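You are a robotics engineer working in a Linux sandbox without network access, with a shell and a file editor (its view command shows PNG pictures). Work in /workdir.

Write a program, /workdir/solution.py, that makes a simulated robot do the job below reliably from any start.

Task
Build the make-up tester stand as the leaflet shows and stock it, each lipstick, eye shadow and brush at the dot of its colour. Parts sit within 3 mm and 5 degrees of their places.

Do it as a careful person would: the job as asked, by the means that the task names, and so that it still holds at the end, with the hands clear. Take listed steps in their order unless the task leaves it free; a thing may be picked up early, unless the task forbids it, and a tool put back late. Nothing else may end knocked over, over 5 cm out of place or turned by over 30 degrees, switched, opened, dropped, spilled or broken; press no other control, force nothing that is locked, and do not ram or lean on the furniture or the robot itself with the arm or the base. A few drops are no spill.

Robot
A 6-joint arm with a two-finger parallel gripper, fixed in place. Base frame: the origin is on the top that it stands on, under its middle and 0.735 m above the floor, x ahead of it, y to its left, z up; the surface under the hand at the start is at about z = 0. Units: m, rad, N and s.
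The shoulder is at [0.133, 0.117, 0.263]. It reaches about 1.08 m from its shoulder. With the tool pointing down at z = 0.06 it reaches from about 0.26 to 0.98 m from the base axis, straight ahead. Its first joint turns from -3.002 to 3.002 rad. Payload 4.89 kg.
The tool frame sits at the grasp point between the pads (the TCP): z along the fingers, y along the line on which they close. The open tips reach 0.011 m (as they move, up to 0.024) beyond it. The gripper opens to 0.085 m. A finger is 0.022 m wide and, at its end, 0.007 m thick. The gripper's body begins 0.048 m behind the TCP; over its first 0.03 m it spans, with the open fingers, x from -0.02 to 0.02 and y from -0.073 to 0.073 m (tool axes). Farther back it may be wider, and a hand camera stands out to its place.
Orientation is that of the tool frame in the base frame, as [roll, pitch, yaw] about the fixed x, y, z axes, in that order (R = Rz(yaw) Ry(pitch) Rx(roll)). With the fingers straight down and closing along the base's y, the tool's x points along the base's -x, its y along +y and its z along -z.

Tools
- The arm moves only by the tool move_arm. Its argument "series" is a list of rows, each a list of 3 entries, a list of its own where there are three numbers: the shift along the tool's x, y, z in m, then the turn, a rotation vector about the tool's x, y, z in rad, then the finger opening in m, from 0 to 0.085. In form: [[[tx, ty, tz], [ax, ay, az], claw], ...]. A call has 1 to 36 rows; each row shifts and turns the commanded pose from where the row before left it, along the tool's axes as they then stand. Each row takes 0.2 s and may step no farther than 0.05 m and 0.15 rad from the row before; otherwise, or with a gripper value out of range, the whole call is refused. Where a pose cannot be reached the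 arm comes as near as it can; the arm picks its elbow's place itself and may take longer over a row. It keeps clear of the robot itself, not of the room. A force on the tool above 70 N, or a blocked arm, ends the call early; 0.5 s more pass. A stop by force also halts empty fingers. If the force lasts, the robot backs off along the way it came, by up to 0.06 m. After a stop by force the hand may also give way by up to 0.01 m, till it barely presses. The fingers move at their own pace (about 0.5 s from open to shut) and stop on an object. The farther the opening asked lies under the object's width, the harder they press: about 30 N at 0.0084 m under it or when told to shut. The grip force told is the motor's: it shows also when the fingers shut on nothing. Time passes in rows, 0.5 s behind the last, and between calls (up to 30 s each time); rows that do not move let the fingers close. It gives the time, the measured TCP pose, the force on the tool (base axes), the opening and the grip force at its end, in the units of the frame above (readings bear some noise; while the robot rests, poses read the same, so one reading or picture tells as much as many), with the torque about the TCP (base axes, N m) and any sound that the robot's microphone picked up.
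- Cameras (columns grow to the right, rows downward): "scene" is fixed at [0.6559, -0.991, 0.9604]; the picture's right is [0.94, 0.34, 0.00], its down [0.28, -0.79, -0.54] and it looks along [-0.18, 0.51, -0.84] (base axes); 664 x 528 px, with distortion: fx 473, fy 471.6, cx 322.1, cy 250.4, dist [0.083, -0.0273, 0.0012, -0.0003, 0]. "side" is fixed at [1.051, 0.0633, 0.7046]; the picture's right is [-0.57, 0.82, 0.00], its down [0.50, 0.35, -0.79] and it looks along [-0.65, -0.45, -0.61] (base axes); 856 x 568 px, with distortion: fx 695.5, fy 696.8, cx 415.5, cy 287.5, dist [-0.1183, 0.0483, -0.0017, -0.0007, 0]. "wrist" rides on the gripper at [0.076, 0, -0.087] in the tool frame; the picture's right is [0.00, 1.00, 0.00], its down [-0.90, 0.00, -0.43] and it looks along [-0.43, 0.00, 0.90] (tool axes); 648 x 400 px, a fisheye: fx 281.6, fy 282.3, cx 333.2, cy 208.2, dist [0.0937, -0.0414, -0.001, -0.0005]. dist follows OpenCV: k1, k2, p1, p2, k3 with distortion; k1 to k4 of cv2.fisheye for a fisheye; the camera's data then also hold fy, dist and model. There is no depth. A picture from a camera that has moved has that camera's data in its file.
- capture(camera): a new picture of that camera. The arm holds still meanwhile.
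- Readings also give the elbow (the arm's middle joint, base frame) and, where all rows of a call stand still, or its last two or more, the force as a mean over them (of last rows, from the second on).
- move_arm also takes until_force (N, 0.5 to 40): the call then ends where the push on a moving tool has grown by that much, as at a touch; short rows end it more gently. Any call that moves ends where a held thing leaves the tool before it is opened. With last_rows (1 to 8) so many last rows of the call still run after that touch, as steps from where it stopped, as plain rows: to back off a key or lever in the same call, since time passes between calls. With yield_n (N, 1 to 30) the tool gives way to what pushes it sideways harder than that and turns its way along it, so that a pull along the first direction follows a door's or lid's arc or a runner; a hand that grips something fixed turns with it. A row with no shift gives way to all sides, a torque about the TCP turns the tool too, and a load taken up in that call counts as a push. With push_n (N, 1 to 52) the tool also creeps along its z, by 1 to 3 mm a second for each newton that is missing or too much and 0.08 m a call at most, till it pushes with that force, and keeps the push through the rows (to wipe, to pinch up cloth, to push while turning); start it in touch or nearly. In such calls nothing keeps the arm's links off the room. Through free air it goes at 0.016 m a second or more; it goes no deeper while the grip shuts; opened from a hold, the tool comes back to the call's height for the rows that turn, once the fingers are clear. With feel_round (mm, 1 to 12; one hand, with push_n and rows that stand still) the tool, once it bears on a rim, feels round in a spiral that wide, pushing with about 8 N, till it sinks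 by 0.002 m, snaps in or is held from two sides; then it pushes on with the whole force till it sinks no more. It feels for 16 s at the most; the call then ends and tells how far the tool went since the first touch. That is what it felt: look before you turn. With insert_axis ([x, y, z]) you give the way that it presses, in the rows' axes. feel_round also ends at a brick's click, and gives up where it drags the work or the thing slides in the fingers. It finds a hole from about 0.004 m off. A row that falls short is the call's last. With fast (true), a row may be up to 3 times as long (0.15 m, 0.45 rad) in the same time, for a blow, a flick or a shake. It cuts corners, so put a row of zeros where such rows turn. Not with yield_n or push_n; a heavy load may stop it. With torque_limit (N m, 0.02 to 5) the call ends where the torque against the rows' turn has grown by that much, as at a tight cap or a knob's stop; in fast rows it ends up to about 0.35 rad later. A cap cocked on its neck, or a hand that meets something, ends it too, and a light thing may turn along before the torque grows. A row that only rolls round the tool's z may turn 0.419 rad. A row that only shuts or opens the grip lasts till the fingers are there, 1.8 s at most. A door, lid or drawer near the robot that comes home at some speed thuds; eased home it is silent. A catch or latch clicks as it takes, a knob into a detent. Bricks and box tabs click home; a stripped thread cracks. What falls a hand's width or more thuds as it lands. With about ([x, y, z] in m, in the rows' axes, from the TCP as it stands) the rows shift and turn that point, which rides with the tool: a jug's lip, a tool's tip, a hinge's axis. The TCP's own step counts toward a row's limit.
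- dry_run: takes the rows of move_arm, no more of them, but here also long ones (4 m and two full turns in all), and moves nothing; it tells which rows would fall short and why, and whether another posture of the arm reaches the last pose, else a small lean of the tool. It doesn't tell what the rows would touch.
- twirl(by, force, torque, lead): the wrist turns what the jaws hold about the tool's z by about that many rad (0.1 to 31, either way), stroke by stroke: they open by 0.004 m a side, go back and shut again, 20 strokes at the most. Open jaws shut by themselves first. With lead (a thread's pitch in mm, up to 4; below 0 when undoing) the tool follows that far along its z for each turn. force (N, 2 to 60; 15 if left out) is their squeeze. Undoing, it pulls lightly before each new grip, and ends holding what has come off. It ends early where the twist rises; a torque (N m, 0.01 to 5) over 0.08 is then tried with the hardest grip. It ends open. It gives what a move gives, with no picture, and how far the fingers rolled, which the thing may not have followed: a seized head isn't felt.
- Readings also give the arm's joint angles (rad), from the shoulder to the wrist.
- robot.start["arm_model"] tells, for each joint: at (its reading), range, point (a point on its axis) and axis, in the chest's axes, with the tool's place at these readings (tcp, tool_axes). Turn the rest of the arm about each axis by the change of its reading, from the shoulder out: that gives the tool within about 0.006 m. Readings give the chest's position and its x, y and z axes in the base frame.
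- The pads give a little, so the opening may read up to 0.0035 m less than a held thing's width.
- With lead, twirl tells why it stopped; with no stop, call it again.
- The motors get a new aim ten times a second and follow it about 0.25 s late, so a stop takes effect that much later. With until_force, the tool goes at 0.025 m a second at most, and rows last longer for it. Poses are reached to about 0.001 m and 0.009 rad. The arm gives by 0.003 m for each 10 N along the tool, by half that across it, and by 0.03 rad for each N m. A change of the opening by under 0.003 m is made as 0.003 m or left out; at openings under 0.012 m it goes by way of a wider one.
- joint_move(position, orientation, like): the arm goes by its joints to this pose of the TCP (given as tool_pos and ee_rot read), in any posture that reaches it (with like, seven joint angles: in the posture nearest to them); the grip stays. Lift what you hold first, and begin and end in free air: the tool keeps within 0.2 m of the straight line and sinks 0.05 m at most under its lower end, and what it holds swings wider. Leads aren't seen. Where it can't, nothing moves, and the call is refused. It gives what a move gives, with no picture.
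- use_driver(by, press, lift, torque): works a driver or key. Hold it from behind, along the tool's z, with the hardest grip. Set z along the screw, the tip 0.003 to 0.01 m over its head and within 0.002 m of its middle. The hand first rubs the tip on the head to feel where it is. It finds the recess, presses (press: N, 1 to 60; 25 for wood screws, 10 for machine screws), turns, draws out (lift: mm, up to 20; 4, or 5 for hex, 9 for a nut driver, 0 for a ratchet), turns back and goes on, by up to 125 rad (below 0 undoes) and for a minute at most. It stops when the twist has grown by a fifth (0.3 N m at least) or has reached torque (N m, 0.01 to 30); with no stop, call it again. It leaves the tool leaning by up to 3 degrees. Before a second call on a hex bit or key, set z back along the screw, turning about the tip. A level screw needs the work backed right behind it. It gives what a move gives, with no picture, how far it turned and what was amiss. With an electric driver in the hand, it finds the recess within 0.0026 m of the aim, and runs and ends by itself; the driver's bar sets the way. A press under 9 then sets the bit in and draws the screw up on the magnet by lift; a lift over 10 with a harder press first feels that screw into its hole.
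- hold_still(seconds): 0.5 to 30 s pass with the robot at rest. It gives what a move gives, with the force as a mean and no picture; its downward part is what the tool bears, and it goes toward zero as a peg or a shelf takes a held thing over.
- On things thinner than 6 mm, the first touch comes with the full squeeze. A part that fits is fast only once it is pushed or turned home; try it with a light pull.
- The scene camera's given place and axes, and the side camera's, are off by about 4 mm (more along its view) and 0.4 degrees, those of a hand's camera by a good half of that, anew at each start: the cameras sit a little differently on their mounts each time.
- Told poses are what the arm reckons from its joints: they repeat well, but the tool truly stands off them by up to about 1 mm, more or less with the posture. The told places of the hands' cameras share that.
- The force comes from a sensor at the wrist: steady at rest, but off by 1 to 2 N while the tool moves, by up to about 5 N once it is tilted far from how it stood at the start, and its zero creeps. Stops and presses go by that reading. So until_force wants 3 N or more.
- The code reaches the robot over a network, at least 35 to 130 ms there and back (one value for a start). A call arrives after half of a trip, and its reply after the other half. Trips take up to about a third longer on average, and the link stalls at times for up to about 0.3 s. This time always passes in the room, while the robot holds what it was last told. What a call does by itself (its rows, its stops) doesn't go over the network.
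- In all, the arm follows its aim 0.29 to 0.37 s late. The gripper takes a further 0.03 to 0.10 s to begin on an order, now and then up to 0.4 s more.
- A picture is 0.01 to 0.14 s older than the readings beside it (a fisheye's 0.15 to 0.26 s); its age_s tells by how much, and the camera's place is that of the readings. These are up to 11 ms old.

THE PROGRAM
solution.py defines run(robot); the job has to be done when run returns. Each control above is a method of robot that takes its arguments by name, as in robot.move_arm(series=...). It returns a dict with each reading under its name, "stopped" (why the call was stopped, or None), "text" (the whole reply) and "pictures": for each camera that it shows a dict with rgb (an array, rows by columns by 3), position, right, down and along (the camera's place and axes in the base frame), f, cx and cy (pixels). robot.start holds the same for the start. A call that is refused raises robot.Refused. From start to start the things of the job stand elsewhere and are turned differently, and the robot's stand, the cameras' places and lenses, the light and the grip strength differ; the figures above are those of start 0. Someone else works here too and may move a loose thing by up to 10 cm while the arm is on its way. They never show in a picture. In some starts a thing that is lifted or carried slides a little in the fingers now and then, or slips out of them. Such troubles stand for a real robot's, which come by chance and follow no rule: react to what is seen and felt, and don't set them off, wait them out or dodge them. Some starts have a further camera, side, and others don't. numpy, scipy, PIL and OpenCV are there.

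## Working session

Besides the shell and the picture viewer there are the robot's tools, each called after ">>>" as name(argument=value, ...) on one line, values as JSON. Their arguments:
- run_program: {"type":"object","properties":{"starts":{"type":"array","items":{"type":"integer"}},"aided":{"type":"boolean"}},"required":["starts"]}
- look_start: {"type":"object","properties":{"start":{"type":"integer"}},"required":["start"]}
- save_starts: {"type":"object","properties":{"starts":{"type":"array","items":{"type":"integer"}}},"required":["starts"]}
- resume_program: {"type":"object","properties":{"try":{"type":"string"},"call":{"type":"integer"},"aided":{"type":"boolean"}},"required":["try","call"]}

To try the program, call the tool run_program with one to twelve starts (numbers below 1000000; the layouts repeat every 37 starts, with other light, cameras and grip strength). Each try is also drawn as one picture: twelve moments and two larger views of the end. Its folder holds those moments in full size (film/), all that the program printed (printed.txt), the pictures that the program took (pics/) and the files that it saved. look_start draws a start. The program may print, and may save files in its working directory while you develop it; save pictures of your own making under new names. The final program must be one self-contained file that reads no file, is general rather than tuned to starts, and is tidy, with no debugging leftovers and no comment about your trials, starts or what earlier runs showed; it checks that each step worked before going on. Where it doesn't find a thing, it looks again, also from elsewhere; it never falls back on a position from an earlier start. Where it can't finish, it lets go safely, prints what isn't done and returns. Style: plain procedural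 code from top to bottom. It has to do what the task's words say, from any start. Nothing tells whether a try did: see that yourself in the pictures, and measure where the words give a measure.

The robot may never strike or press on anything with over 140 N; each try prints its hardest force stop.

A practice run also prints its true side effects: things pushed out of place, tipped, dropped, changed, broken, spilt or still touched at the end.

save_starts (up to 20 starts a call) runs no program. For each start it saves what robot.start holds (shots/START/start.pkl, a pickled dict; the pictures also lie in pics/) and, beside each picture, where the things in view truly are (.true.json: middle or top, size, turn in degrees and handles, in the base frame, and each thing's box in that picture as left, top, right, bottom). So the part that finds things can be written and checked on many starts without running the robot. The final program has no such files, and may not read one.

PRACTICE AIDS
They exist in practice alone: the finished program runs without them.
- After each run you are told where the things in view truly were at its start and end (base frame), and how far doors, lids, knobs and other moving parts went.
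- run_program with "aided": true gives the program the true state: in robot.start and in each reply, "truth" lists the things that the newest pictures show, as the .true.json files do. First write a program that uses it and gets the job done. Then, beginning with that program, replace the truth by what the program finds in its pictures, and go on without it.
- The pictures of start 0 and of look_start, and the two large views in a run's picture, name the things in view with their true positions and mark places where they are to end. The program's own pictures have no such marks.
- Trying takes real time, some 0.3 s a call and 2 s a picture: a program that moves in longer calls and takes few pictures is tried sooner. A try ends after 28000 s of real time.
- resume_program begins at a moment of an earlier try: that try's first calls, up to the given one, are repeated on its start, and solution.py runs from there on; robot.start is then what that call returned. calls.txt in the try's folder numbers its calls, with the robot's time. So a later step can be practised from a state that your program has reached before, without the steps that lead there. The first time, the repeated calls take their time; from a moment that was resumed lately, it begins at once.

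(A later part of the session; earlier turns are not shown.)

```bash
sed -n 1020,1540p /tmp/final_check.py
```

```text
        ups, downs = (list(islice(ways_up(job, end, height, world, load), count)) for end in (start, goal))
        for up, down in product(ups, downs):
            across = swept(up[1], down[1])
            if is_clear(across, job.gap, world, carried_blocks, margin):
                return up + across + [down[0], goal]
    return None


def travel(job, goal):
    """Take the hand to a pose by a clear way; says whether it got there."""
    for _ in range(2):
        way = route(job, job.hand, goal) if job.load is None or holds(job) else None
        if way is None or move(job, way, rest=5):
            return False
        distance, angle = apart(job.hand, goal)
        if distance < 0.004 and angle < 0.03:
            return True
    return False


def swing_high(job, angle):
    """Lift the hand above everything on the table, and swing the arm round by an angle."""
    high = raised(job.hand, max(0, 0.42 - job.hand[2, 3]))
    if high is not None and travel(job, high) and angle:
        travel(job, pose_of(SHOULDER, turn(Z * angle)) @ shifted(high, -SHOULDER))


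def effort(a, b):
    """A measure of the joints' work between two poses."""
    first, last = joints_at(a), joints_at(b)
    return 0 if first is None else np.abs((last - first) * (1, 1, 1, 0.5, 0.5, 0.5)).max()


def keeps_to_table(job, pose):
    """Whether the hand stays out of the unknown room behind the leaflet."""
    return carried(inverse(job.table) @ pose, [0 * Z, job.camera[:3, 3], -HAND_LENGTH * Z])[:, 1].max() < 0.22


def view_from_above(job, point, distance, others=(), heading=None, side=Z):
    """A new picture of a point from about this distance and side, from elsewhere than the other views; or None."""
    sight, poses, costs = turn(-Y * 0.2)[:, 2], [], []
    for lean in np.vstack([0 * Z, circle(6) * 0.3, circle(6) * 0.6, circle(10) * 0.9]):
        for yaw in np.arange(12) * np.pi / 6:
            axes = turn(lean) @ turn(Z * yaw) @ DOWN
            eye = point - distance * axes @ sight
            pose = pose_of(eye - axes @ job.camera[:3, 3], axes)
            spread = min([angle_between(eye - point, view.pose[:3, 3] - point) for view in others], default=1)
            is_free = lowest(job, pose) > 0.3 * distance and keeps_to_table(job, pose)
            if spread > 0.33 and is_free and within_easy_reach(pose):
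                poses.append(pose)
                costs.append(effort(job.hand, pose) + 3 * angle_between(eye - point, side) + length(lean)
                             + (0 if heading is None else 2 * abs(wrapped(yaw_of(pose) - heading))))
    free = room(poses, job.gap, obstacles(job), load_blocks(job))
    for i in [i for i in np.argsort(costs) if free[i] > 0.016][:5]:
        if travel(job, poses[i]):
            return snapshot(job)
        if job.reading["stopped"]:
            break
    return None


def views_of(job, point, distance, count=2):
    views = []
    for _ in range(count):
        view = view_from_above(job, np.asarray(point, float), distance, views)
        views += [view] * (view is not None)
    return views


# ------------------------------------------------------------------ knowing where things are

def middle_of(thing, pose=None):
    return carried(thing.pose if pose is None else pose, thing.points.mean(0))


def screens_for(job, thing):
    """What may hide a thing's edges."""
    return obstacles(job, [thing] + thing.members)[1:]


def along_row(job, pose):
    """A post's pose turned along the row of holders that it shares with the brushes; None if it is not in that row."""
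    ways = np.array([(part.pose - pose)[:3, 3] * (1, 1, 0) for part in loose_parts(job, pose[:3, 3], 0.23)
                     if part.kind == "brush" and is_upright(part.pose)])
    if len(ways) < 2 or not is_upright(pose):
        return None
    way = unit(ways[length(ways).argmax()])
    if length(np.cross(ways, way)).max() > 0.004:
        return None
    return upright(*pose[:3, 3], yaw_of(pose) + wrapped(np.arctan2(way[1], way[0]) - yaw_of(pose), np.pi))


def end_error(views, header, pose, screens):
    """How far the header lies from a pose along its length, by where its red ends in the pictures."""
    way, middle, shifts = pose[:3, 0], middle_of(header, pose), np.arange(-220, 221) * MM / 2
    half_height, votes = middle[2] - bottom_of(placed(pose, header.shape.blocks)), -0.1 * np.abs(shifts)
    patch = np.array([way * x + np.cross(Z, way) * y for x in (-0.0015, 0, 0.0015) for y in (-0.005, 0, 0.005)])
    for view, out in product(views, (way, -way)):
        red, green, _ = np.moveaxis(view.image / 255, -1, 0)
        redness = np.clip((red - green) * green - np.median((red - green) * green), 0, 0.3)
        ends = middle + out * header.points[:, 0].max() + np.outer(shifts, way)
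        ends += np.outer(np.sign((ends - view.pose[:3, 3]) @ out), Z * half_height)
        inside, outside = (sample(redness, project(view, ends[:, None] + patch + out * d)).mean(1)
                           for d in (-0.002, 0.002))
        step = (inside - outside) * (outside < 0.5 * inside)
        peaks = step * (step > 0.02) * (step == maximum_filter1d(step, 25)) * in_sight(view, ends, screens)
        votes += np.convolve(peaks, np.hanning(15), "same")
    return shifts[votes.argmax()]


def best_lengthwise(views, bar, fit, freedom, screens):
    """A level bar's fit, or a better one along its length: where the header ends, or the riser's holes repeat."""
    if bar.kind == "header":
        errors, needed = [end_error(views, bar, fit.pose, screens)], 0.9 * fit.count
    else:
        errors, needed = np.arange(-3, 4) * (RISER_HOLES[1] - RISER_HOLES[0]) * MM, 1.03 * fit.count
    others = [fit_shape(views, bar.shape, fit.pose @ pose_of(X * error), freedom, (2, 2), screens)
              for error in errors if abs(error) > 0.002]
    return max([other for other in others if other.count > needed], key=lambda other: other.count, default=fit)


def measure(job, views, thing, guess):
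    """Fit a thing at rest to the pictures, near a rough guess."""
    screens, pivot = screens_for(job, thing), thing.points.mean(0)
    lever = np.ptp(carried(guess, thing.points), axis=0)[:2].max() / 2 * (thing.period > 0 or not is_upright(guess))
    if thing.kind == "post" and along_row(job, guess) is not None:
        guess, lever = along_row(job, guess), 0
    yaws = np.arange(-5, 5) * np.pi / 10 if thing.kind == "post" and 0 < lever < 0.02 else [0]
    slides = (0, -0.012, 0.012) if thing.kind == "riser" and lever > 0.05 else [0]
    starts = [nudged(guess, np.r_[guess[:3, 0] * slide, 0, 0, yaw], np.eye(3), pivot)
              for yaw, slide in product(yaws, slides)]
    guess = max((best_nearby(views, thing.shape, start, screens, pivot, lever) for start in starts),
                key=lambda option: option[0])[1]
    lean = 0.04 if thing.lost else 0.015 if thing.kind in HOLDERS or not is_upright(guess) else 0.003
    rise, lean = (0.005, 0.012) if thing.seat is None else (0.003, lean) if len(views) > 1 else (2e-5, 2e-4)
    freedom = [0.008, 0.008, rise, lean, lean, 0.08 if lever else 1e-4]
    fit = fit_shape(views, thing.shape, guess, freedom, (4, 3, 2, 2), screens, pivot=pivot)
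    return best_lengthwise(views, thing, fit, freedom, screens) if thing.kind in BARS and lever > 0.05 else fit


def overlaps(job, thing, pose):
    others = blocks_of([] if thing.members else standing(job, [thing]))
    return clearance(placed([pose], thing.shape.blocks), others)[0] < -0.005


def settle(job, thing, pose):
    """Note where a thing is. The base takes along what is built on it; a tall part off the base has a holder."""
    if thing.period == np.pi and thing.last is not None and pose[:3, 0] @ thing.last[:3, 0] < -0.7:
        pose = pose @ upright(0, 0, 0, np.pi) if pose[:3, 2] @ thing.last[:3, 2] > 0.7 else pose
    if thing is job.base:
        pose = upright(*pose[:2, 3], 0, yaw_of(pose))
        for part in [part for part in job.parts if part.done]:
            part.pose = pose @ inverse(thing.last) @ part.pose
    if thing.kind in HOLDERS and is_upright(pose) and not (thing.done or thing.lost):
        thing.holder = placed(pose, HOLDERS[thing.kind])
    thing.pose = thing.last = pose


def guesses(job, views, thing, middle, radius, fallen):
    """The poses near a place at which the pictures may show a thing, with their scores."""
    if not thing.looks:
        return plate_candidates(views, thing, middle, radius) if len(views) > 1 and not fallen else []
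    screens = screens_for(job, thing)
    if thing.lost:
        rests, decks = thing.rests * (not fallen), blocks_of([job.base])
    else:
        rests, decks = thing.rests[1:] if fallen else thing.rests[:1], NOTHING
    return [guess for rest in rests for guise in guises(thing, rest)
            for guess in candidates(views, guise, rest, middle, radius, screens, decks)]


def propped(thing, pose):
    """A pose; for a post or brush that has fallen, those near it in which one end may rest on something."""
    if not thing.lost or thing.kind not in HOLDERS or is_upright(pose):
        return [pose]
    way, ground = pose[:3, 2], bottom_of(placed(pose, thing.shape.blocks))
    poses = [pose_of(pose[:3, 3] + way * slide, turn(np.cross(Z, way) * pitch) @ pose[:3, :3])
             for pitch, slide in product(np.arange(-3, 4) / 10, (0, -0.015, 0.015))]
    return [shifted(pose, Z * (ground - bottom_of(placed(pose, thing.shape.blocks)))) for pose in poses]


def twins(a, b):
    """Whether two things differ in their colours at most."""
    return a is b or a.kind == b.kind != "brush"


def sort_by_colour(things):
    """Deal out the places of the lipsticks, and those of the eye shadows, so that the colours agree best in all."""
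    for kind in ("lipstick", "shadow"):
        group = [thing for thing in things if thing.kind == kind]
        found = [(thing.pose, thing.shades) for thing in group if thing.pose is not None]
        if found:
            costs = [[np.nansum(((shades - tones([look.colour for look in painted(thing)])) * (1, 1, 0.4)) ** 2)
                      for thing in group] for _, shades in found]
            for thing in group:
                thing.pose = None
            for i, j in zip(*linear_sum_assignment(costs)):
                group[j].pose, group[j].shades = found[i]
                group[j].last = group[j].pose


def is_sunken(thing, pose):
    return thing.seat is not None and bottom_of(placed(pose, thing.shape.blocks)) < -0.0035


def is_convincing(thing, fit, proof):
    """Whether edges and colours show a thing well enough. That a part lies fallen takes more, unless it was lost."""
    if thing.seat is None:
        return fit.support > 0.25 and fit.share > 0.34 and proof > 0.4 * (0.7 - fit.share)
    share = 0.44 if is_upright(fit.pose) else 0.5 if thing.lost else 0.62
    colours = 0.08 if thing.lost and fit.share > 0.75 and not is_upright(fit.pose) else 0.25
    return fit.support > 0.25 and fit.share > share and proof > colours and not is_sunken(thing, fit.pose)


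def find_things(job, views, things, middle, radius):
    """Look for some things near a place, first upright and then fallen; those that are found get their poses."""
    missing = [thing for thing in things if thing.pose is None]
    for fallen in (False, True) if views else ():
        sightings = []
        for thing in [thing for thing in missing if thing.pose is None]:
            screens = screens_for(job, thing)
            for score, guess in guesses(job, views, thing, middle, radius, fallen):
                if score > 0.12 and not overlaps(job, thing, guess):
                    fit = max((measure(job, views, thing, pose) for pose in propped(thing, guess)),
                              key=lambda option: option.count)
                    proof = colour_proof(views, thing, fit.pose, screens)
                    if is_convincing(thing, fit, proof):
                        sightings.append((fit.support * fit.share * proof, thing, fit.pose))
        for _, seen, pose in sorted(sightings, key=lambda sighting: -sighting[0]):
            thing = next((t for t in [seen] + missing if t.pose is None and twins(t, seen)), None)
            if thing is not None and not overlaps(job, thing, pose):
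                settle(job, thing, pose)
                shown = tones_shown(views, thing, pose, screens_for(job, thing))
                thing.shades = np.array([np.median(t, 0) if len(t) else np.full(3, np.nan) for t in shown])
    sort_by_colour(missing)


def find_again(job, views, thing, radius):
    """Look for a thing near where it was; if it is not found, it keeps its former pose."""
    former, thing.pose = thing.pose, None
    find_things(job, views, [thing], middle_of(thing, former), radius)
    thing.pose = former if thing.pose is None else thing.pose


def confirm(job, views, thing):
    """Measure a thing where it should be; says whether the pictures show it there."""
    fit = measure(job, views, thing, thing.pose)
    proof = colour_proof(views, thing, fit.pose, screens_for(job, thing))
    if fit.share + 0.25 * proof < 0.45 or fit.support < 0.08 or proof < 0.05 or is_sunken(thing, fit.pose):
        return False
    settle(job, thing, fit.pose)
    return True


def find_right_side(job, bar):
    """Look at a bar from its sides, and turn its pose about its length until its holes are where they show."""
    views, centre, ground = [], bar.shape.blocks[0, :3], bottom_of(blocks_of([bar]))
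    for normal in [way for way in np.vstack([bar.pose[:3, 1:3].T, -bar.pose[:3, 1:3].T]) if way[2] > -0.5]:
        view = view_from_above(job, middle_of(bar), 0.24, side=normal + 0.8 * Z)
        views += [view] * (view is not None)
    poses = [nudged(bar.pose, np.r_[0, 0, 0, bar.pose[:3, 0] * i * np.pi / 2], np.eye(3), centre) for i in range(4)]
    fits = [measure(job, views, bar, shifted(pose, Z * (ground - bottom_of(placed(pose, bar.shape.blocks)))))
            for pose in poses]
    settle(job, bar, max(fits, key=lambda fit: fit.count * fit.share).pose)


def loose_parts(job, place, radius):
    return [part for part in standing(job, [job.base, job.leaflet])
            if not part.done and length((middle_of(part) - place)[:2]) < radius]


def look_over(job, place):
    """Look afresh at all the parts that stand round a place, and for those that are missing."""
    views = views_of(job, place, 0.34, 3)
    doubted = [part for part in loose_parts(job, place, 0.22) if not confirm(job, views, part)]
    for part in doubted:
        part.pose = None
    find_things(job, views, job.parts, place, 0.24)
    for part in doubted:
        part.pose = part.last if part.pose is None else part.pose


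def check_neighbours(job, views, part):
    """Look for those loose parts near a part that no longer show where they were."""
    for other in [other for other in loose_parts(job, middle_of(part), 0.2) if other is not part]:
        if colour_proof(views, other, other.pose, screens_for(job, other)) < 0.15:
            if measure(job, views, other, other.pose).share < 0.45:
                find_again(job, views, other, 0.13)


def fixed_views(job):
    """A picture from each fixed camera that this start has."""
    names = [name for name in job.robot.start["pictures"] if name != "wrist"]
    return [make_view(job.robot.capture(camera=name)["pictures"][name]) for name in names]


def hints(job, parts):
    """Where the fixed cameras may show some parts: rows of a part, a place and a weight."""
    joints, rows = np.delete(job.reading["joint angles"], 2), []
    arm = np.vstack([arm_blocks([joints])[0], placed(job.hand, hand_blocks(job.gap))])
    for view, part in product(fixed_views(job), [part for part in parts if part.looks]):
        screens = np.vstack([arm, screens_for(job, part)])
        for rest in part.rests[:2]:
            for score, pose in candidates([view], part, rest, (0.4, 0), 0.95, screens, count=2):
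                place = middle_of(part, pose)
                weight = score * np.exp(-(length(place - job.base.pose[:3, 3]) / 0.7) ** 4)
                rows += [(part, place * (1, 1, 0), weight)] * bool(weight > 0.15 and not overlaps(job, part, pose))
    return rows


def find_from_afar(job, thing):
    """Find a large thing with the fixed cameras; failing that, again with the hand elsewhere and with its camera."""
    for swing in (None, 0, 0.5, -0.9, -0.5):
        if swing is not None:
            swing_high(job, swing)
        for view in fixed_views(job) + ([] if swing is None else [snapshot(job)]):
            find_things(job, [view], [thing], (0.4, 0), 0.95)
            if thing.pose is not None:
                return
    raise RuntimeError(f"the {thing.name} was not found")


def calibrate(job):
    """Measure how the hand camera sits on its mount, from views of the base with the hand turned both ways."""
    base, matches, heading = job.base, [], None
    stations = [(0, -0.05, 0.30), (0, 0.05, 0.21), (np.pi, 0.05, 0.21), (np.pi, -0.05, 0.30)]
    for _ in range(12):
        spin, along, distance = stations[len(matches)]
        if not matches:
            swing = np.arctan2(base.pose[1, 3], base.pose[0, 3])
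            heading = swing + np.pi / 2
        view = view_from_above(job, carried(base.pose, X * along), distance, heading=heading + spin)
        last, base.pose = base.pose, None
        find_things(job, [view] * (view is not None), [base], last[:3, 3], 0.2)
        if base.pose is None:
            find_from_afar(job, base)
            matches = []
        elif matches and apart(last, base.pose)[0] > 0.02:
            matches = []
        else:
            seen = measure(job, [view], base, base.pose).pose
            matches.append(match_edges(view, base.shape, seen, NOTHING, 2))
        if len(matches) == len(stations):
            break
    else:
        raise RuntimeError("the hand camera could not be measured")

    def errors(x):
        for match in matches:
            match.view.pose = match.view.told @ pose_of(x[:3], turn(x[3:6]))
        pose = upright(x[6], x[7], 0, x[8])
        misses = [edge_errors(match, pose) * np.sqrt(match.weights) for match in matches]
        return np.concatenate(misses + [x[:3] / 0.006, x[3:6] / 0.012])

    rough = least_squares(errors, np.r_[np.zeros(6), base.pose[:2, 3], yaw_of(base.pose)], x_scale=0.001).x
    x = least_squares(errors, rough, loss="cauchy", f_scale=0.4, x_scale=0.001).x
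    job.mount = pose_of(x[:3], turn(x[3:6]))
    settle(job, base, upright(x[6], x[7], 0, x[8]))


def is_in_working_area(job, place):
    x, y, _ = carried(inverse(job.table), place)
    return abs(x) < 0.6 and -0.45 < y < 0.14 and length(place[:2]) > 0.2


def likeliest_place(rows, visited):
    """The middle of the weightiest cluster of hints that have not been visited, or None."""
    rows = [row for row in rows if row[0].pose is None and all(length(row[1] - place) > 0.13 for place in visited)]
    if not rows:
        return None
    places, weights = np.array([row[1] for row in rows]), np.array([row[2] for row in rows]) ** 3
    near = length(places[:, None] - places) < 0.2
    cluster = near[(near @ weights).argmax()]
    return weights[cluster] @ places[cluster] / weights[cluster].sum()


def survey(job, parts):
    """Find some parts with the hand camera: where the fixed cameras hint at them, and then all over the table."""
    grid = carried(job.table, [(x, y, 0) for x in np.linspace(-0.45, 0.45, 5) for y in (-0.28, -0.05)])
    for patience in (4, 14):
        missing, visited, middle = [part for part in parts if part.pose is None], [], job.base.pose[:3, 3]
        rows = hints(job, missing) if missing else []
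        rows += [(part, middle_of(part, part.last) * (1, 1, 0), 2) for part in missing if part.last is not None]
        rows += [(part, place, 0.01 / (0.2 + length(place - middle))) for part in missing for place in grid]
        rows = [row for row in rows if is_in_working_area(job, row[1])]
        while len(visited) < patience and likeliest_place(rows, visited) is not None:
            visited.append(likeliest_place(rows, visited))
            look_over(job, visited[-1])
        for part in parts:
            part.lost |= part.pose is None
    sort_by_colour(parts)


# ------------------------------------------------------------------ choosing a grip

def rolls(wide, high):
    return [(X * i * np.pi / 2, high if i % 2 else wide) for i in range(4)]


# For each kind, in millimetres and best first: the pairs of faces (their turn, and the width between them),
# the places of the pads along x and along z, and how far the thing is drawn out of and led into a seat.
# The header is taken off its middle, so that the hand camera sees its end.
GRIPS = {"leaflet": ([(0 * Z, 3), (Z * np.pi, 3)], (0, 40, -40), (290,), 10, 10),
         "riser": (rolls(30, 28), (0, 25, -25, 50, -50), (17, 20, 25), 15, 6),
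         "lipstick": ([(0 * Z, 18)], (0,), (28, 32, 24), 18, 14.5),
         "shadow": ([(0 * Z, 36)], (0,), (17,), 12, 6),
         "post": ([(0 * Z, 14), (Z * np.pi / 2, 18)], (0,), (105, 120, 85, 65), 28, 18),
         "mirror": ([(0 * Z, 4)], (0, 25, -25, 50, -50), (72, 86), 30, 117),
         "header": (rolls(23, 31), (-20, -40, -56, -68, -80, 20, 40, 56, 68, 80), (14, 20, 25), 18, 12),
         "brush": ([(0 * Z, 10.3)], (0,), (66, 76, 55, 86, 44), 28, 18)}


def grips(thing):
    """The ways to hold a thing, best first: their cost, the tool's pose in the thing's frame, and the width."""
    faces, alongs, heights, _, _ = GRIPS[thing.kind]
    own, found = thing.shape.blocks, []
    most = 135 if thing.lost else 90
    tilts = np.arange(-most, most + 1, 7.5 if thing.kind in ("brush", "mirror", "header") else 15)
    heights += (34, 22, 10) * (thing.lost and thing.kind in ("post", "brush"))
    sways = (0, 0.035, -0.035) if thing.kind == "mirror" else (0,)
    for (face, (spin, width)), x, (rank, z), depth, tilt, sway in product(enumerate(faces), alongs, enumerate(heights),
                                                                          (9, 4, -1), tilts, sways):
        axes = turn(X * sway) @ turn(Y * np.radians(tilt)) @ DOWN
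        tool = pose_of((x * MM, own[0, 1], z * MM) + axes[:, 2] * (depth * MM - tip_reach(width * MM)), axes)
        cost = 0.3 * face + abs(x - alongs[0]) / 60 + 0.15 * rank + (9 - depth) / 10
        cost += (tilt / 45) ** 2 + 0.1 * (tilt != 0) + 0.6 * (sway != 0)
        found.append((cost, pose_of(own[0, :3], turn(spin)) @ shifted(tool, -own[0, :3]), width * MM))
    hands = {w * MM: np.vstack([hand_blocks((w + 7) * MM)[:2], hand_blocks((w + 2) * MM)[2:]]) for _, w in faces}
    free = clearance(np.array([placed(tool, hands[width]) for _, tool, width in found]), own)
    return sorted([grip for grip, gap in zip(found, free) if gap > 0.002], key=lambda grip: grip[0])


def likenesses(thing):
    """The turns about its z axis that leave a thing the same."""
    return [upright(0, 0, 0, yaw) for yaw in np.arange(0, 6.28, thing.period or np.pi / 12)]


def backed(pose, distance):
    return shifted(pose, -distance * pose[:3, 2])


def stand_off(thing, pose, tool):
    """How far the hand must back off from a grip for its finger tips to be clear of the thing."""
    local = carried(inverse(tool) @ pose, thing.points)
    return 0.025 + 0.014 - local[np.abs(local[:, 0]) < 0.02, 2].min()


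def is_sensible(hand):
    """Whether the fingers point down or level, with neither of them under the other."""
    return hand[2, 2] < 0.05 and abs(hand[2, 1]) < 0.6


def best_access(job, thing, pose, tool, width, rise):
    """Of the hand poses that hold a thing at a pose with this grip, the best one: cost, likeness and opening."""
    options = [(like, pose @ like @ tool) for like in likenesses(thing)]
    options = [(like, hand) for like, hand in options if is_sensible(hand) and within_easy_reach(hand)]
    if not options:
        return None
    bottom = bottom_of(placed(pose, thing.shape.blocks))
    floor = placed(upright(*pose[:2, 3], bottom), [block(400, 400, (-20, 0))])
    ground = np.vstack([obstacles(job, [thing])] + [floor] * int(bottom < 0.01))
    free = room([hand for _, hand in options], width + 0.006, ground)
    options = [option for option, gap in zip(options, free) if gap > 0.0012]
    if not options:
        return None
    away = stand_off(thing, np.eye(4), tool)
    ways = [[hand] + [backed(hand, away * s) for s in (0.25, 0.6, 1)] + [shifted(hand, Z * rise * s) for s in (0.5, 1)]
            for _, hand in options]
    others = [t for t in standing(job, [thing, job.base]) if not (t.done and t.kind == "riser")]
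    world, choices = np.vstack([ROBOT_STAND, blocks_of(others)]), []
    for side, extra in ((0.007, 0), (0.003, 0.25)):
        free = room([p for way in ways for p in way], width + 2 * side, world).reshape(len(ways), -1).min(1)
        for (like, hand), way, gap in zip(options, ways, free):
            if gap > 0.0008:
                cost = extra + 2 * max(0, 1 - gap / 0.009) ** 2 + strain(hand) + 0.04 * effort(job.hand, hand)
                choices.append((cost, like, width + 2 * side, way))
    for cost, like, opening, way in sorted(choices, key=lambda choice: choice[0]):
        if room(way, opening, ground).min() > 0.0008:
            return cost, like, opening
    return None


def strain(pose):
    """A cost that grows as the joints near their limits."""
    joints = joints_at(pose)
    return (np.maximum(0, 1 - np.minimum(joints - JOINT_LOW, JOINT_HIGH - joints) / 0.4) ** 2).sum() * 0.5


def access_to_take(job, thing, tool, width):
    return best_access(job, thing, thing.pose, tool, width, GRIPS[thing.kind][3] * MM)


def plan_carry(job, thing, target, depth, choice=None):
    """The best grip (of a choice, if given) with which a thing can be both taken and set down at a target, or None."""
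    best, likes = None, likenesses(thing)
    for cost, tool, width in choice or grips(thing):
        if best is not None and cost > best.cost - 0.15:
            break
        if not all(any(is_sensible(pose @ like @ tool) for like in likes) for pose in (thing.pose, target)):
            continue
        pick = access_to_take(job, thing, tool, width)
        put = pick and best_access(job, thing, target, tool, width, depth + 0.012)
        if put:
            cost += pick[0] + put[0] + sum(apart(tool, failed)[1] < 0.1 for failed in thing.failed_grips)
            if best is None or cost < best.cost:
                best = SimpleNamespace(cost=cost, grip=tool, tool=pick[1] @ tool, width=width, opening=pick[2],
                                       target=target, spin=put[1] @ inverse(pick[1]), release=put[2], direct=False)
    return best


# ------------------------------------------------------------------ taking a part

def seat_of(job, part):
    """Where a part belongs, given how the things that are to hold it stand."""
    pose = job.base.pose @ part.seat
    if part.kind == "lipstick":
        holes = carried(job.riser.pose, np.outer(RISER_HOLES, X * MM))
        pose[:2, 3] = holes[length(holes - pose[:3, 3]).argmin(), :2]
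    if part.kind in ("mirror", "header"):
        left, right = (carried(post.pose, Z * 0.13) for post in job.posts)
        pose = upright(*(left + right)[:2] / 2, pose[2, 3], np.arctan2(right[1] - left[1], right[0] - left[0]))
```

```bash
sed -n 1540,2070p /tmp/final_check.py
```

```text
        pose = upright(*(left + right)[:2] / 2, pose[2, 3], np.arctan2(right[1] - left[1], right[0] - left[0]))
    return pose


def depth_of(part):
    return GRIPS[part.kind][4] * MM


def side_view(job, pose, point):
    """A picture of a point with the hand turned as at a pose, but from another side than from there; or None."""
    ahead = length(point - carried(pose, job.camera[:3, 3]))
    places = [pose @ pose_of((x * (ahead + back), y * (ahead + back), -back)) for back in (0.03, 0.06, 0.09, 0.13)
              for x, y in ((-0.3, 0.4), (-0.3, -0.4), (0, 0.5), (0, -0.5), (-0.5, 0))]
    free = room(places, job.gap, obstacles(job), load_blocks(job))
    for place in [place for place, gap in zip(places, free) if gap > 0.012 and within_easy_reach(place)][:4]:
        if travel(job, place):
            return snapshot(job)
    return view_from_above(job, point, 0.26)


def plan_detour(job, part):
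    """A plan to set a part down where one has been taken from, so that it can go from there to its seat; or None.

    It is turned on the table; a bar that lies on its side is stood on its end.
    """
    pose, world, plans = part.pose, obstacles(job, [part])[1:], []
    rest = part.rests[2] if part.kind in BARS and not is_upright(pose) else pose
    rest = shifted(rest, -middle_of(part, rest) * (1, 1, 0) - Z * bottom_of(placed(rest, part.shape.blocks)))
    yaws = np.arange(0, 6.28, np.pi / 6 if part.period or not is_upright(pose) else 7)
    targets = np.reshape([upright(*place[:2], 0.004, yaw) @ rest for place in job.vacated for yaw in yaws], (-1, 4, 4))
    free = clearance(placed(targets, part.shape.blocks), world, 0.06)
    usable = [(cost, tool, width) for cost, tool, width in grips(part) if access_to_take(job, part, tool, width)]
    for target in targets[np.argsort(-free, kind="stable")][:min(48, (free > 0.02).sum())] if usable else ():
        plan = plan_carry(job, part, target, 0, usable)
        part.pose = target
        onward = plan and plan_carry(job, part, seat_of(job, part), depth_of(part))
        part.pose = pose
        if onward:
            plans.append((plan.cost + onward.cost, plan))
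            if plans[-1][0] - usable[0][0] < 1.5 + 0.5 * len(plans):
                break
    return min(plans, key=lambda pair: pair[0])[1] if plans else None


def choose_plan(job, part):
    """The plan to carry a part to its seat, or else to a better place to take it from; or None."""
    plan = plan_carry(job, part, seat_of(job, part), depth_of(part))
    if plan is not None:
        plan.direct = True
    elif part.kind not in HOLDERS or not is_upright(part.pose):
        plan = plan_detour(job, part)
    return plan


def come_near(job, part):
    """Bring the open hand to just before a part and measure the part from there. Returns the plan, or None."""
    views = []
    for _ in range(5):
        plan, expected = choose_plan(job, part), middle_of(part)
        if plan is None:
            part.pose = None
            return None
        start = backed(part.pose @ plan.tool, stand_off(part, np.eye(4), plan.tool))
        job.gap = plan.opening if views else max(plan.opening, 0.05)
        if views and not travel(job, start):
            part.failed_grips.append(plan.grip)
            return None
        views = views[:1] + [snapshot(job) if views else side_view(job, start, expected)]
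        is_seen = views[-1] is not None and confirm(job, views[-1:], part)
        is_moved = is_seen and length(middle_of(part) - expected) > 0.009
        if not is_seen or len(views) > 1 and not is_moved and not confirm(job, views, part):
            part.pose = None
            return None
        check_neighbours(job, views[-1:], part)
        views = [] if is_moved else views
        if len(views) > 1 and length(middle_of(part) - expected) < 0.004:
            return plan
    return None


def hold_after_closing(job, part, plan):
    """How a part sits in the fingers once they have turned it flat to the pads and centred it."""
    hold = inverse(job.hand) @ part.pose
    normal = hold[:3, :3] @ (np.round(plan.tool[:3, 1]) if part.period else plan.tool[:3, 1])
    hold = pose_of(axes=turn(np.cross(normal, Y))) @ hold
    return shifted(hold, -Y * carried(hold, part.shape.blocks[0, :3])[1])


def take(job, part, plan):
    """Close in on a part, grip it and lift it clear; says whether it is in the hand."""
    grip, start = part.pose @ plan.tool, job.hand
    move(job, [backed(grip, stand_off(part, np.eye(4), plan.tool))])
    unloaded = job.reading["wrist_force"][2]
    stop = move(job, [backed(grip, 0.004)], until_force=5) or move(job, [grip], until_force=5)
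    if not stop:
        move(job, gap=plan.width - SQUEEZE, rest=4)
    if not stop and holds(job) and -0.0045 < job.reading["finger_gap"] - plan.width < 0.0025:
        job.load, job.hold, grip = part, hold_after_closing(job, part, plan), job.hand
        way_out = (grip @ job.hold)[:3, 2] if is_upright(part.pose) else Z
        move(job, [shifted(grip, way_out * GRIPS[part.kind][3] * MM)], step=0.008, rest=3)
        if holds(job) and unloaded - job.reading["wrist_force"][2] < 3.2:
            job.vacated += [middle_of(part)] * (part.kind not in HOLDERS)
            return True
        if holds(job):
            move(job, [grip], until_force=10)
        else:
            start = shifted(job.hand, Z * 0.01)
        job.load = None
    move(job, gap=max(plan.opening, job.reading["finger_gap"] + 0.006 * holds(job)), rest=3)
    move(job, [start], step=0.015)
    part.pose, part.lost = None, True
    part.failed_grips.append(plan.grip)
    return False


# ------------------------------------------------------------------ setting a part in its place

# Where to try again, in millimetres: along the pads, where the hold is least certain, and across them.
SEARCH = [(0, 0)] * 3 + [(2, 0), (-2, 0), (0, 1.5), (0, -1.5), (4, 0), (-4, 0), *product((2.5, -2.5), (2, -2))]


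def level_axes(hand):
    """Along the pads on the level, across them, and up."""
    return np.array([unit(np.cross(hand[:3, 1], Z)), hand[:3, 1], Z]).T


def measure_hold(job, view, hold, doubt):
    """Measure how the part sits in the fingers, near the expected hold.

    It is taken to have turned between the pads if that fits better by more than the doubt.
    """
    part, axes = job.load, level_axes(job.hand)
    job.hold, view.load = hold, NOTHING
    if part.kind != "mirror":
        kept, turned = (fit_shape([view], part.shape, job.hand @ hold, [0.001, 0.001, 1e-4, 0.004, swing, 0.004],
                                  reaches, axes=axes, pivot=inverse(hold)[:3, 3])
                        for swing, reaches in ((0.004, (6, 4, 3, 2, 2)), (0.08, (24, 16, 10, 6, 4, 3, 2, 2))))
        job.hold = inverse(job.hand) @ (turned if turned.share > kept.share + doubt else kept).pose
    view.load = placed(job.hand, load_blocks(job))


def measure_hosts(job, views, part):
    """Measure the base and whatever else is to hold a part; says whether the base is where it was."""
    hosts = [job.base] + {"lipstick": [job.riser], "mirror": job.posts, "header": job.posts}.get(part.kind, [])
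    for host in hosts:
        lean, shift = (0.02, 0.0005) if host.kind == "post" else (1e-4, 0.003)
        freedom = [shift, shift, 1e-4, lean, lean, 0.015]
        fit = fit_shape(views, host.shape, host.pose, freedom, (8, 5, 3, 2, 2), screens_for(job, host))
        if fit.share > 0.35:
            settle(job, host, fit.pose)
        elif host is job.base and (fit.share > 0 or part.kind != "lipstick"):
            return False
    return True


def find_base(job):
    """Find the base again, together with what is built on it."""
    stand, place = make_stand(job.base, [part for part in job.parts if part.done]), job.base.pose[:3, 3]
    for distance in (0.36, 0.45):
        if stand.pose is None:
            find_things(job, views_of(job, place, distance), [stand], place, 0.25)
    if stand.pose is None:
        find_from_afar(job, stand)
    settle(job, job.base, stand.pose)


def held_over(job, seat, height):
    """The hand's pose at which the part in it is this high over a seat."""
    return shifted(seat, Z * height) @ inverse(job.hold)


def height_over(job, seat):
    return (job.hand @ job.hold)[2, 3] - seat[2, 3]


def carry_over(job, seat, height):
    """Carry the part to over a place, if there is room high enough for it to have slid down in the fingers."""
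    goals = (held_over(job, seat, height + spare) for spare in (0.032, 0.022, 0.012))
    return any(within_easy_reach(goal) and travel(job, goal) for goal in goals)


def aim(job, part, plan, hold):
    """Carry the part over its seat and measure both from there; returns the seat, or None."""
    for _ in range(3):
        seat, views = seat_of(job, part) @ plan.spin, []
        for side in (-1, 1) if part.kind in ("mirror", "header") else ():
            if travel(job, held_over(job, seat, depth_of(part) + 0.014) @ pose_of((-0.09, side * 0.045, -0.05))):
                views.append(snapshot(job))
        if not carry_over(job, seat, depth_of(part)):
            return None
        view = snapshot(job)
        measure_hold(job, view, hold, 0.09)
        if measure_hosts(job, views + [view], part):
            return seat_of(job, part) @ plan.spin
        find_base(job)
    return None


def lower(job, seat, force, least=-0.008):
    """Lower the part towards a seat until it bears; returns how far it is still above the seat."""
    move(job, [held_over(job, seat, least)], until_force=force)
    return height_over(job, seat)


def lead_in(job, seat, depth):
    """Lower the part into a seat, with a firmer push once it is past the rim; returns how far it is still above it."""
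    if not move(job, [held_over(job, seat, depth + 0.008)], until_force=4):
        move(job, [held_over(job, seat, depth + 0.004)], until_force=4)
    left = height_over(job, seat) if job.reading["stopped"] else lower(job, seat, 4)
    if 0.0015 < left < depth - 0.0012:
        left = lower(job, shifted(job.hand @ job.hold, -Z * left), 12)
    return left


def feel_slide(job, seat, depth):
    """Set the part on the rim beside its seat and lift it again; returns how far it has slid down in the fingers."""
    sides = [shifted(seat, job.hand[:3, 1] * (way, way, 0)) for way in (0.0055, -0.0055)]
    free = room([held_over(job, side, depth) for side in sides], job.reading["finger_gap"], obstacles(job))
    move(job, [held_over(job, sides[free.argmax()], height_over(job, seat))])
    slide = lower(job, sides[free.argmax()], 4, depth - 0.002) - depth + 0.0005
    move(job, [shifted(job.hand, Z * 0.012)], step=0.008, rest=4)
    return slide


def insert(job, part, plan):
    """Lead the part into its seat, trying round about if it meets the rim; says whether it is down on the floor.

    The mirror goes in so deep that a slide in the fingers cannot be mistaken for a touch on the rim.
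    """
    depth, hold, deep = depth_of(part), job.hold, part.kind == "mirror"
    seat = aim(job, part, plan, hold)
    for attempt, (along, across) in enumerate(SEARCH):
        if seat is None or not holds(job):
            return False
        left = lead_in(job, shifted(seat, level_axes(job.hand) @ (along, across, 0) * MM), depth)
        if not holds(job) or -0.005 < left < (0.04 if deep else min(depth - 0.0025, 0.004)):
            return holds(job)
        rise = max(0.006, np.clip(left, 0, 0.035) + depth + 0.005 - left)
        move(job, [shifted(job.hand, Z * rise)], step=0.008, rest=4)
        slide = left - depth if deep or not holds(job) else feel_slide(job, seat, depth)
        hold = shifted(hold, -slide * job.hand[2, :3]) if slide > 0.003 else hold
        view = snapshot(job)
        measure_hold(job, view, hold, np.inf if attempt else 0.03)
        seat = seat_of(job, part) @ plan.spin if measure_hosts(job, [view], part) else aim(job, part, plan, hold)
    return False


def let_go(job, opening):
    """Open the fingers a little and draw them back from the part."""
    part = job.load
    settle(job, part, job.hand @ job.hold)
    away = stand_off(part, part.pose, job.hand)
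    move(job, gap=opening, rest=4)
    job.load = None
    move(job, [backed(job.hand, away)], step=0.012)


def note_drop(job):
    """The part has left the fingers: it is to be looked for under the hand."""
    part, job.load = job.load, None
    part.last, part.pose, part.lost = job.hand @ job.hold, None, True
    move(job, [shifted(job.hand, Z * 0.02)])


def set_down(job, place, opening):
    """Set the part in the hand down at a place, or else where it is."""
    depth = GRIPS[job.load.kind][3] * MM - 0.01
    if not carry_over(job, place, depth):
        place = shifted(job.hand @ job.hold, -Z * lowest(job, job.hand))
    if holds(job):
        lead_in(job, place, depth)
        let_go(job, opening)
    else:
        note_drop(job)


# ------------------------------------------------------------------ checking a step

def fit_in_seat(job, views, part, pose):
    """Fit a part that is near a pose in its seat. A brush's glossy handle mirrors the base, so it is left out."""
    screens = np.vstack([screens_for(job, part)] + [placed(pose, [rod(12, (0, 76))])] * (part.kind == "brush"))
    freedom = [0.001, 0.001, 0.002, 0.01, 0.01, 0.01 if part.period else 1e-4]
    fit = fit_shape(views, part.shape, pose, freedom, (4, 3, 2, 2), screens)
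    fit.proof = colour_proof(views, part, fit.pose, screens)
    fit.score = (fit.share + 0.25 * fit.proof) * (fit.support > 0.08)
    return fit


def sits(job, views, part):
    """Whether the pictures show a part down in its seat; if so, that is noted."""
    seat = seat_of(job, part)
    fit = fit_in_seat(job, views, part, seat)
    off, tilt = middle_of(part, fit.pose) - middle_of(part, seat), apart(seat, fit.pose)[1]
    part.seen = fit.score > 0.5 and np.abs(off).max() < (0.0013 if part is job.riser else 0.0025) and tilt < 0.02
    if part.seen:
        settle(job, part, seat)
    return part.seen


def leans(job, views, part):
    """Whether the pictures show a brush leaning on the rim of its hole; if so, its pose is noted."""
    poses = [seat_of(job, part) @ pose_of(axes=turn(way * 0.07)) for way in circle(10)]
    fit = max((fit_in_seat(job, views, part, pose) for pose in poses), key=lambda fit: fit.score)
    if fit.score > 0.55:
        settle(job, part, fit.pose)
    return fit.score > 0.55


def check_seat(job, part, views):
    """Look whether a part that was felt to be home sits in its seat; if it clearly is elsewhere, it is not done."""
    for distance in (None, 0.22, 0.28):
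        views = views_of(job, middle_of(part), distance) if distance else views
        if not measure_hosts(job, views, part):
            find_base(job)
        if sits(job, views, part):
            return True
    seat, part.done, part.lost = seat_of(job, part), False, True
    if not (part.kind == "brush" and leans(job, views, part)):
        if not confirm(job, views, part):
            part.pose = None
            look_over(job, seat[:3, 3])
        if part.pose is not None and measure(job, views_of(job, middle_of(part), 0.24), part, part.pose).share < 0.6:
            part.pose = None
    if part.pose is None or length(middle_of(part) - middle_of(part, seat)) < 0.0025 and is_upright(part.pose):
        part.done = True
        settle(job, part, seat)
    return part.done


def put_in(job, part):
    """Find a part, take it, set it in its seat and look at it there; it is tried again if any of this fails."""
    for _ in range(6):
        if part.pose is None:
            survey(job, [part])
            if part.pose is not None and part.kind in BARS and part.lost:
                find_right_side(job, part)
        if part.done or part.pose is None:
            return
        plan = come_near(job, part)
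        if plan is None or not take(job, part, plan):
            continue
        if plan.direct and insert(job, part, plan):
            part.done = True
            let_go(job, plan.release)
            views = [snapshot(job), side_view(job, job.hand, middle_of(part))]
            check_seat(job, part, [view for view in views if view is not None])
        elif not holds(job):
            note_drop(job)
            seat = seat_of(job, part)
            if length((part.last - seat)[:2, 3]) < 0.015:
                part.done = sits(job, views_of(job, middle_of(part, seat), 0.24), part)
        elif plan.direct:
            part.failed_grips.append(plan.grip)
            set_down(job, part.last, plan.opening)
        else:
            set_down(job, plan.target @ plan.spin, plan.release)


# ------------------------------------------------------------------ the leaflet

def in_shoulders_way(job, pose, margin=0.025, swings=np.arange(-2.4, 1.1, 0.1)):
    sweep = arm_blocks([(swing, 0, 1, 1, 1, 0) for swing in swings])[:, :2]
    return clearance(sweep, placed(pose, job.leaflet.shape.blocks)).min() < margin


def rise_over_leaflet(job):
    """Lift the hand, and swing the arm on until its shoulder is clear of the leaflet's corner."""
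    pose, swing = job.leaflet.pose, job.reading["joint angles"][0]
    free = [angle for angle in np.arange(0, 1.6, 0.1) if not in_shoulders_way(job, pose, swings=[swing + angle])]
    job.leaflet.pose = None
    swing_high(job, min(free, default=0))
    job.leaflet.pose = pose


def look_at_leaflet(job):
    """Measure the leaflet with the hand camera; returns the views."""
    leaflet = job.leaflet
    for _ in range(3):
        views, last, leaflet.pose = views_of(job, carried(leaflet.pose, (0.1, 0, 0.12)), 0.4), leaflet.pose, None
        find_things(job, views, [leaflet], middle_of(leaflet, last), 0.3)
        if leaflet.pose is not None:
            return views
        find_from_afar(job, leaflet)
    return []


def slide_leaflet(job, choose_target):
    """Take the leaflet by its upper edge and move it, just off the table, to the pose that a function picks."""
    leaflet = job.leaflet
    for _ in range(4):
        views = look_at_leaflet(job)
        target = choose_target(job, views)
        if target is None or apart(target, leaflet.pose)[0] < 0.012:
            return
        plan = plan_carry(job, leaflet, target, 0)
        if plan is None:
            return
        grip, goal = leaflet.pose @ plan.tool, target @ plan.tool
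        away, opening = stand_off(leaflet, leaflet.pose, grip), 0.03
        job.gap = opening
        if not travel(job, backed(grip, away)):
            leaflet.failed_grips.append(plan.grip)
            continue
        if not move(job, [grip], until_force=5):
            move(job, gap=0, rest=4)
            if job.reading["finger_gap"] > 0.0004:
                goal = shifted(job.hand, goal[:3, 3] - grip[:3, 3])
                move(job, [shifted(job.hand, Z * 0.006), shifted(goal, Z * 0.006)], step=0.012)
                move(job, [shifted(job.hand, -Z * 0.006)], step=0.003, until_force=4)
                leaflet.pose = job.hand @ inverse(plan.tool)
        move(job, gap=opening, rest=3)
        move(job, [backed(job.hand, away)], step=0.02)


def place_aside(job, views):
    """The nearest free pose along the table at which the leaflet is out of the shoulder's sweep."""
    leaflet, pose = job.leaflet, job.leaflet.pose
    if not in_shoulders_way(job, pose, 0.018):
        return None
    job.leaflet_home = pose if job.leaflet_home is None else job.leaflet_home
    along = pose[:3, 0] * np.sign(pose[:3, 0] @ (pose[:3, 3] - SHOULDER))
    back = unit(pose[:3, 1] * (1, 1, 0))
    small = [part for part in job.parts if part.kind in ("lipstick", "shadow") and part.pose is None]
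    find_things(job, views[:1], small, pose[:3, 3] + 0.3 * along, 0.15)
    world, choices = np.vstack([ROBOT_STAND, blocks_of(standing(job, [leaflet]))]), []
    for slant in (0.45, 0.8, 1.2, 0.2):
        way = [shifted(pose, (along + slant * back) * d) for d in np.arange(0.02, 0.26, 0.01)]
        last = next((i for i, station in enumerate(way) if not in_shoulders_way(job, station)), len(way) - 1)
        free = clearance(placed(way[:last + 1], leaflet.shape.blocks), world, 0.025)
        choices.append((4 * min(free.min(), 0.008) + free[-1], way[last]))
    for part in small:
        part.pose = None
    return max(choices, key=lambda choice: choice[0])[1]


def place_back(job, _):
    """The free pose that is nearest to where the leaflet stood."""
    back = unit(job.leaflet_home[:3, 1] * (1, 1, 0))
    choices = [shifted(job.leaflet_home, back * d) for d in (0.012, 0.02, 0.03, 0.04)]
    free = clearance(placed(choices, job.leaflet.shape.blocks), blocks_of(standing(job, [job.leaflet])), 0.005)
    return choices[free.argmax()]


# ------------------------------------------------------------------ the job

def start_job(robot):
    job = SimpleNamespace(robot=robot, gap=OPEN, mount=np.eye(4), load=None, hold=None,
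                          leaflet=make_leaflet(), base=make_base(), parts=make_parts(),
                          table=None, leaflet_home=None, vacated=[])
    job.riser, job.posts = job.parts[0], [part for part in job.parts if part.kind == "post"]
    job.things = [job.leaflet, job.base] + job.parts
    note_reading(job, robot.start)
    job.camera = inverse(job.hand) @ make_view(robot.start["pictures"]["wrist"]).told
    return job


def prepare(job):
    """Find the large things, make room for the arm, measure the camera and find the parts."""
    find_from_afar(job, job.leaflet)
    job.table = upright(*job.leaflet.pose[:2, 3], 0, yaw_of(job.leaflet.pose))
    find_from_afar(job, job.base)
    rise_over_leaflet(job)
    slide_leaflet(job, place_aside)
    calibrate(job)
    survey(job, job.parts)


def order_cost(job, parts):
    """How awkward the grips are if some parts are put in in this order."""
    poses, total = [part.pose for part in parts], 0
    for part in [part for part in parts if part.pose is not None]:
        plan = plan_carry(job, part, seat_of(job, part), depth_of(part))
        total += 100 if plan is None else plan.cost ** 2
        part.pose = seat_of(job, part)
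    for part, pose in zip(parts, poses):
        part.pose = pose
    return total


def best_order(job, parts):
    """The order of the parts of one step in which they are least in each other's way."""
    return min(permutations(parts), key=lambda order: order_cost(job, order)) if 1 < len(parts) < 4 else parts


def build(job):
    """Do the leaflet's steps in their order, then look over the whole stand and mend what is amiss."""
    for _ in range(3):
        for _, step in groupby(job.parts, lambda part: part.kind):
            parts = list(step)
            for _ in range(2):
                for part in best_order(job, [part for part in parts if not part.done]):
                    put_in(job, part)
            if not all(part.done for part in parts):
                raise RuntimeError("a step of the leaflet could not be finished")
        views = views_of(job, carried(job.base.pose, Z * 0.05), 0.33, 3)
        measure_hosts(job, views, job.riser)
        uppermost = [part for part in job.parts if part.kind not in ("riser", "post", "mirror")]
        if all([sits(job, views, part) or check_seat(job, part, views) for part in uppermost]):
            return


def tidy_up(job):
    """Set down what is still in the hand, return the leaflet and lift the hand clear."""
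    if job.load is not None:
        set_down(job, job.load.last, job.reading["finger_gap"] + 0.012)
    if job.leaflet_home is not None:
        slide_leaflet(job, place_back)
    clear = raised(job.hand, max(0, 0.22 - lowest(job, job.hand)))
    if clear is not None:
        travel(job, clear)


def run(robot):
    job = start_job(robot)
    for steps in ((prepare, build), (tidy_up,)):
        try:
            for step in steps:
                step(job)
        except Exception as trouble:
            print("Stopped:", trouble)
    left = [part.name for part in job.parts if not part.done]
    unseen = [part.name for part in job.parts if part.done and not part.seen]
    print("Not done: " + ", ".join(left) if left else "The stand is built and stocked.")
    if unseen:
        print("Felt to be home, but not seen there: " + ", ".join(unseen))
```

```bash
cd /workdir; cp -r src /tmp/src_029; python3 dev/final.py; grep -n "open(\|pickle\|truth\|import " solution.py; python3 -c "import solution; print(solution.run)"; rm -rf __pycache__; md5sum solution.py
```

```text
unused ['run'] 2064 lines
10:from itertools import groupby, islice, permutations, product
11:from types import SimpleNamespace
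13:import cv2
14:import numpy as np
15:from scipy.ndimage import maximum_filter1d
16:from scipy.optimize import least_squares, linear_sum_assignment
17:from scipy.spatial.transform import Rotation
<function run at 0x7fea640e8900>
dcf51aa6f987dd664860079206fa97af  solution.py
```

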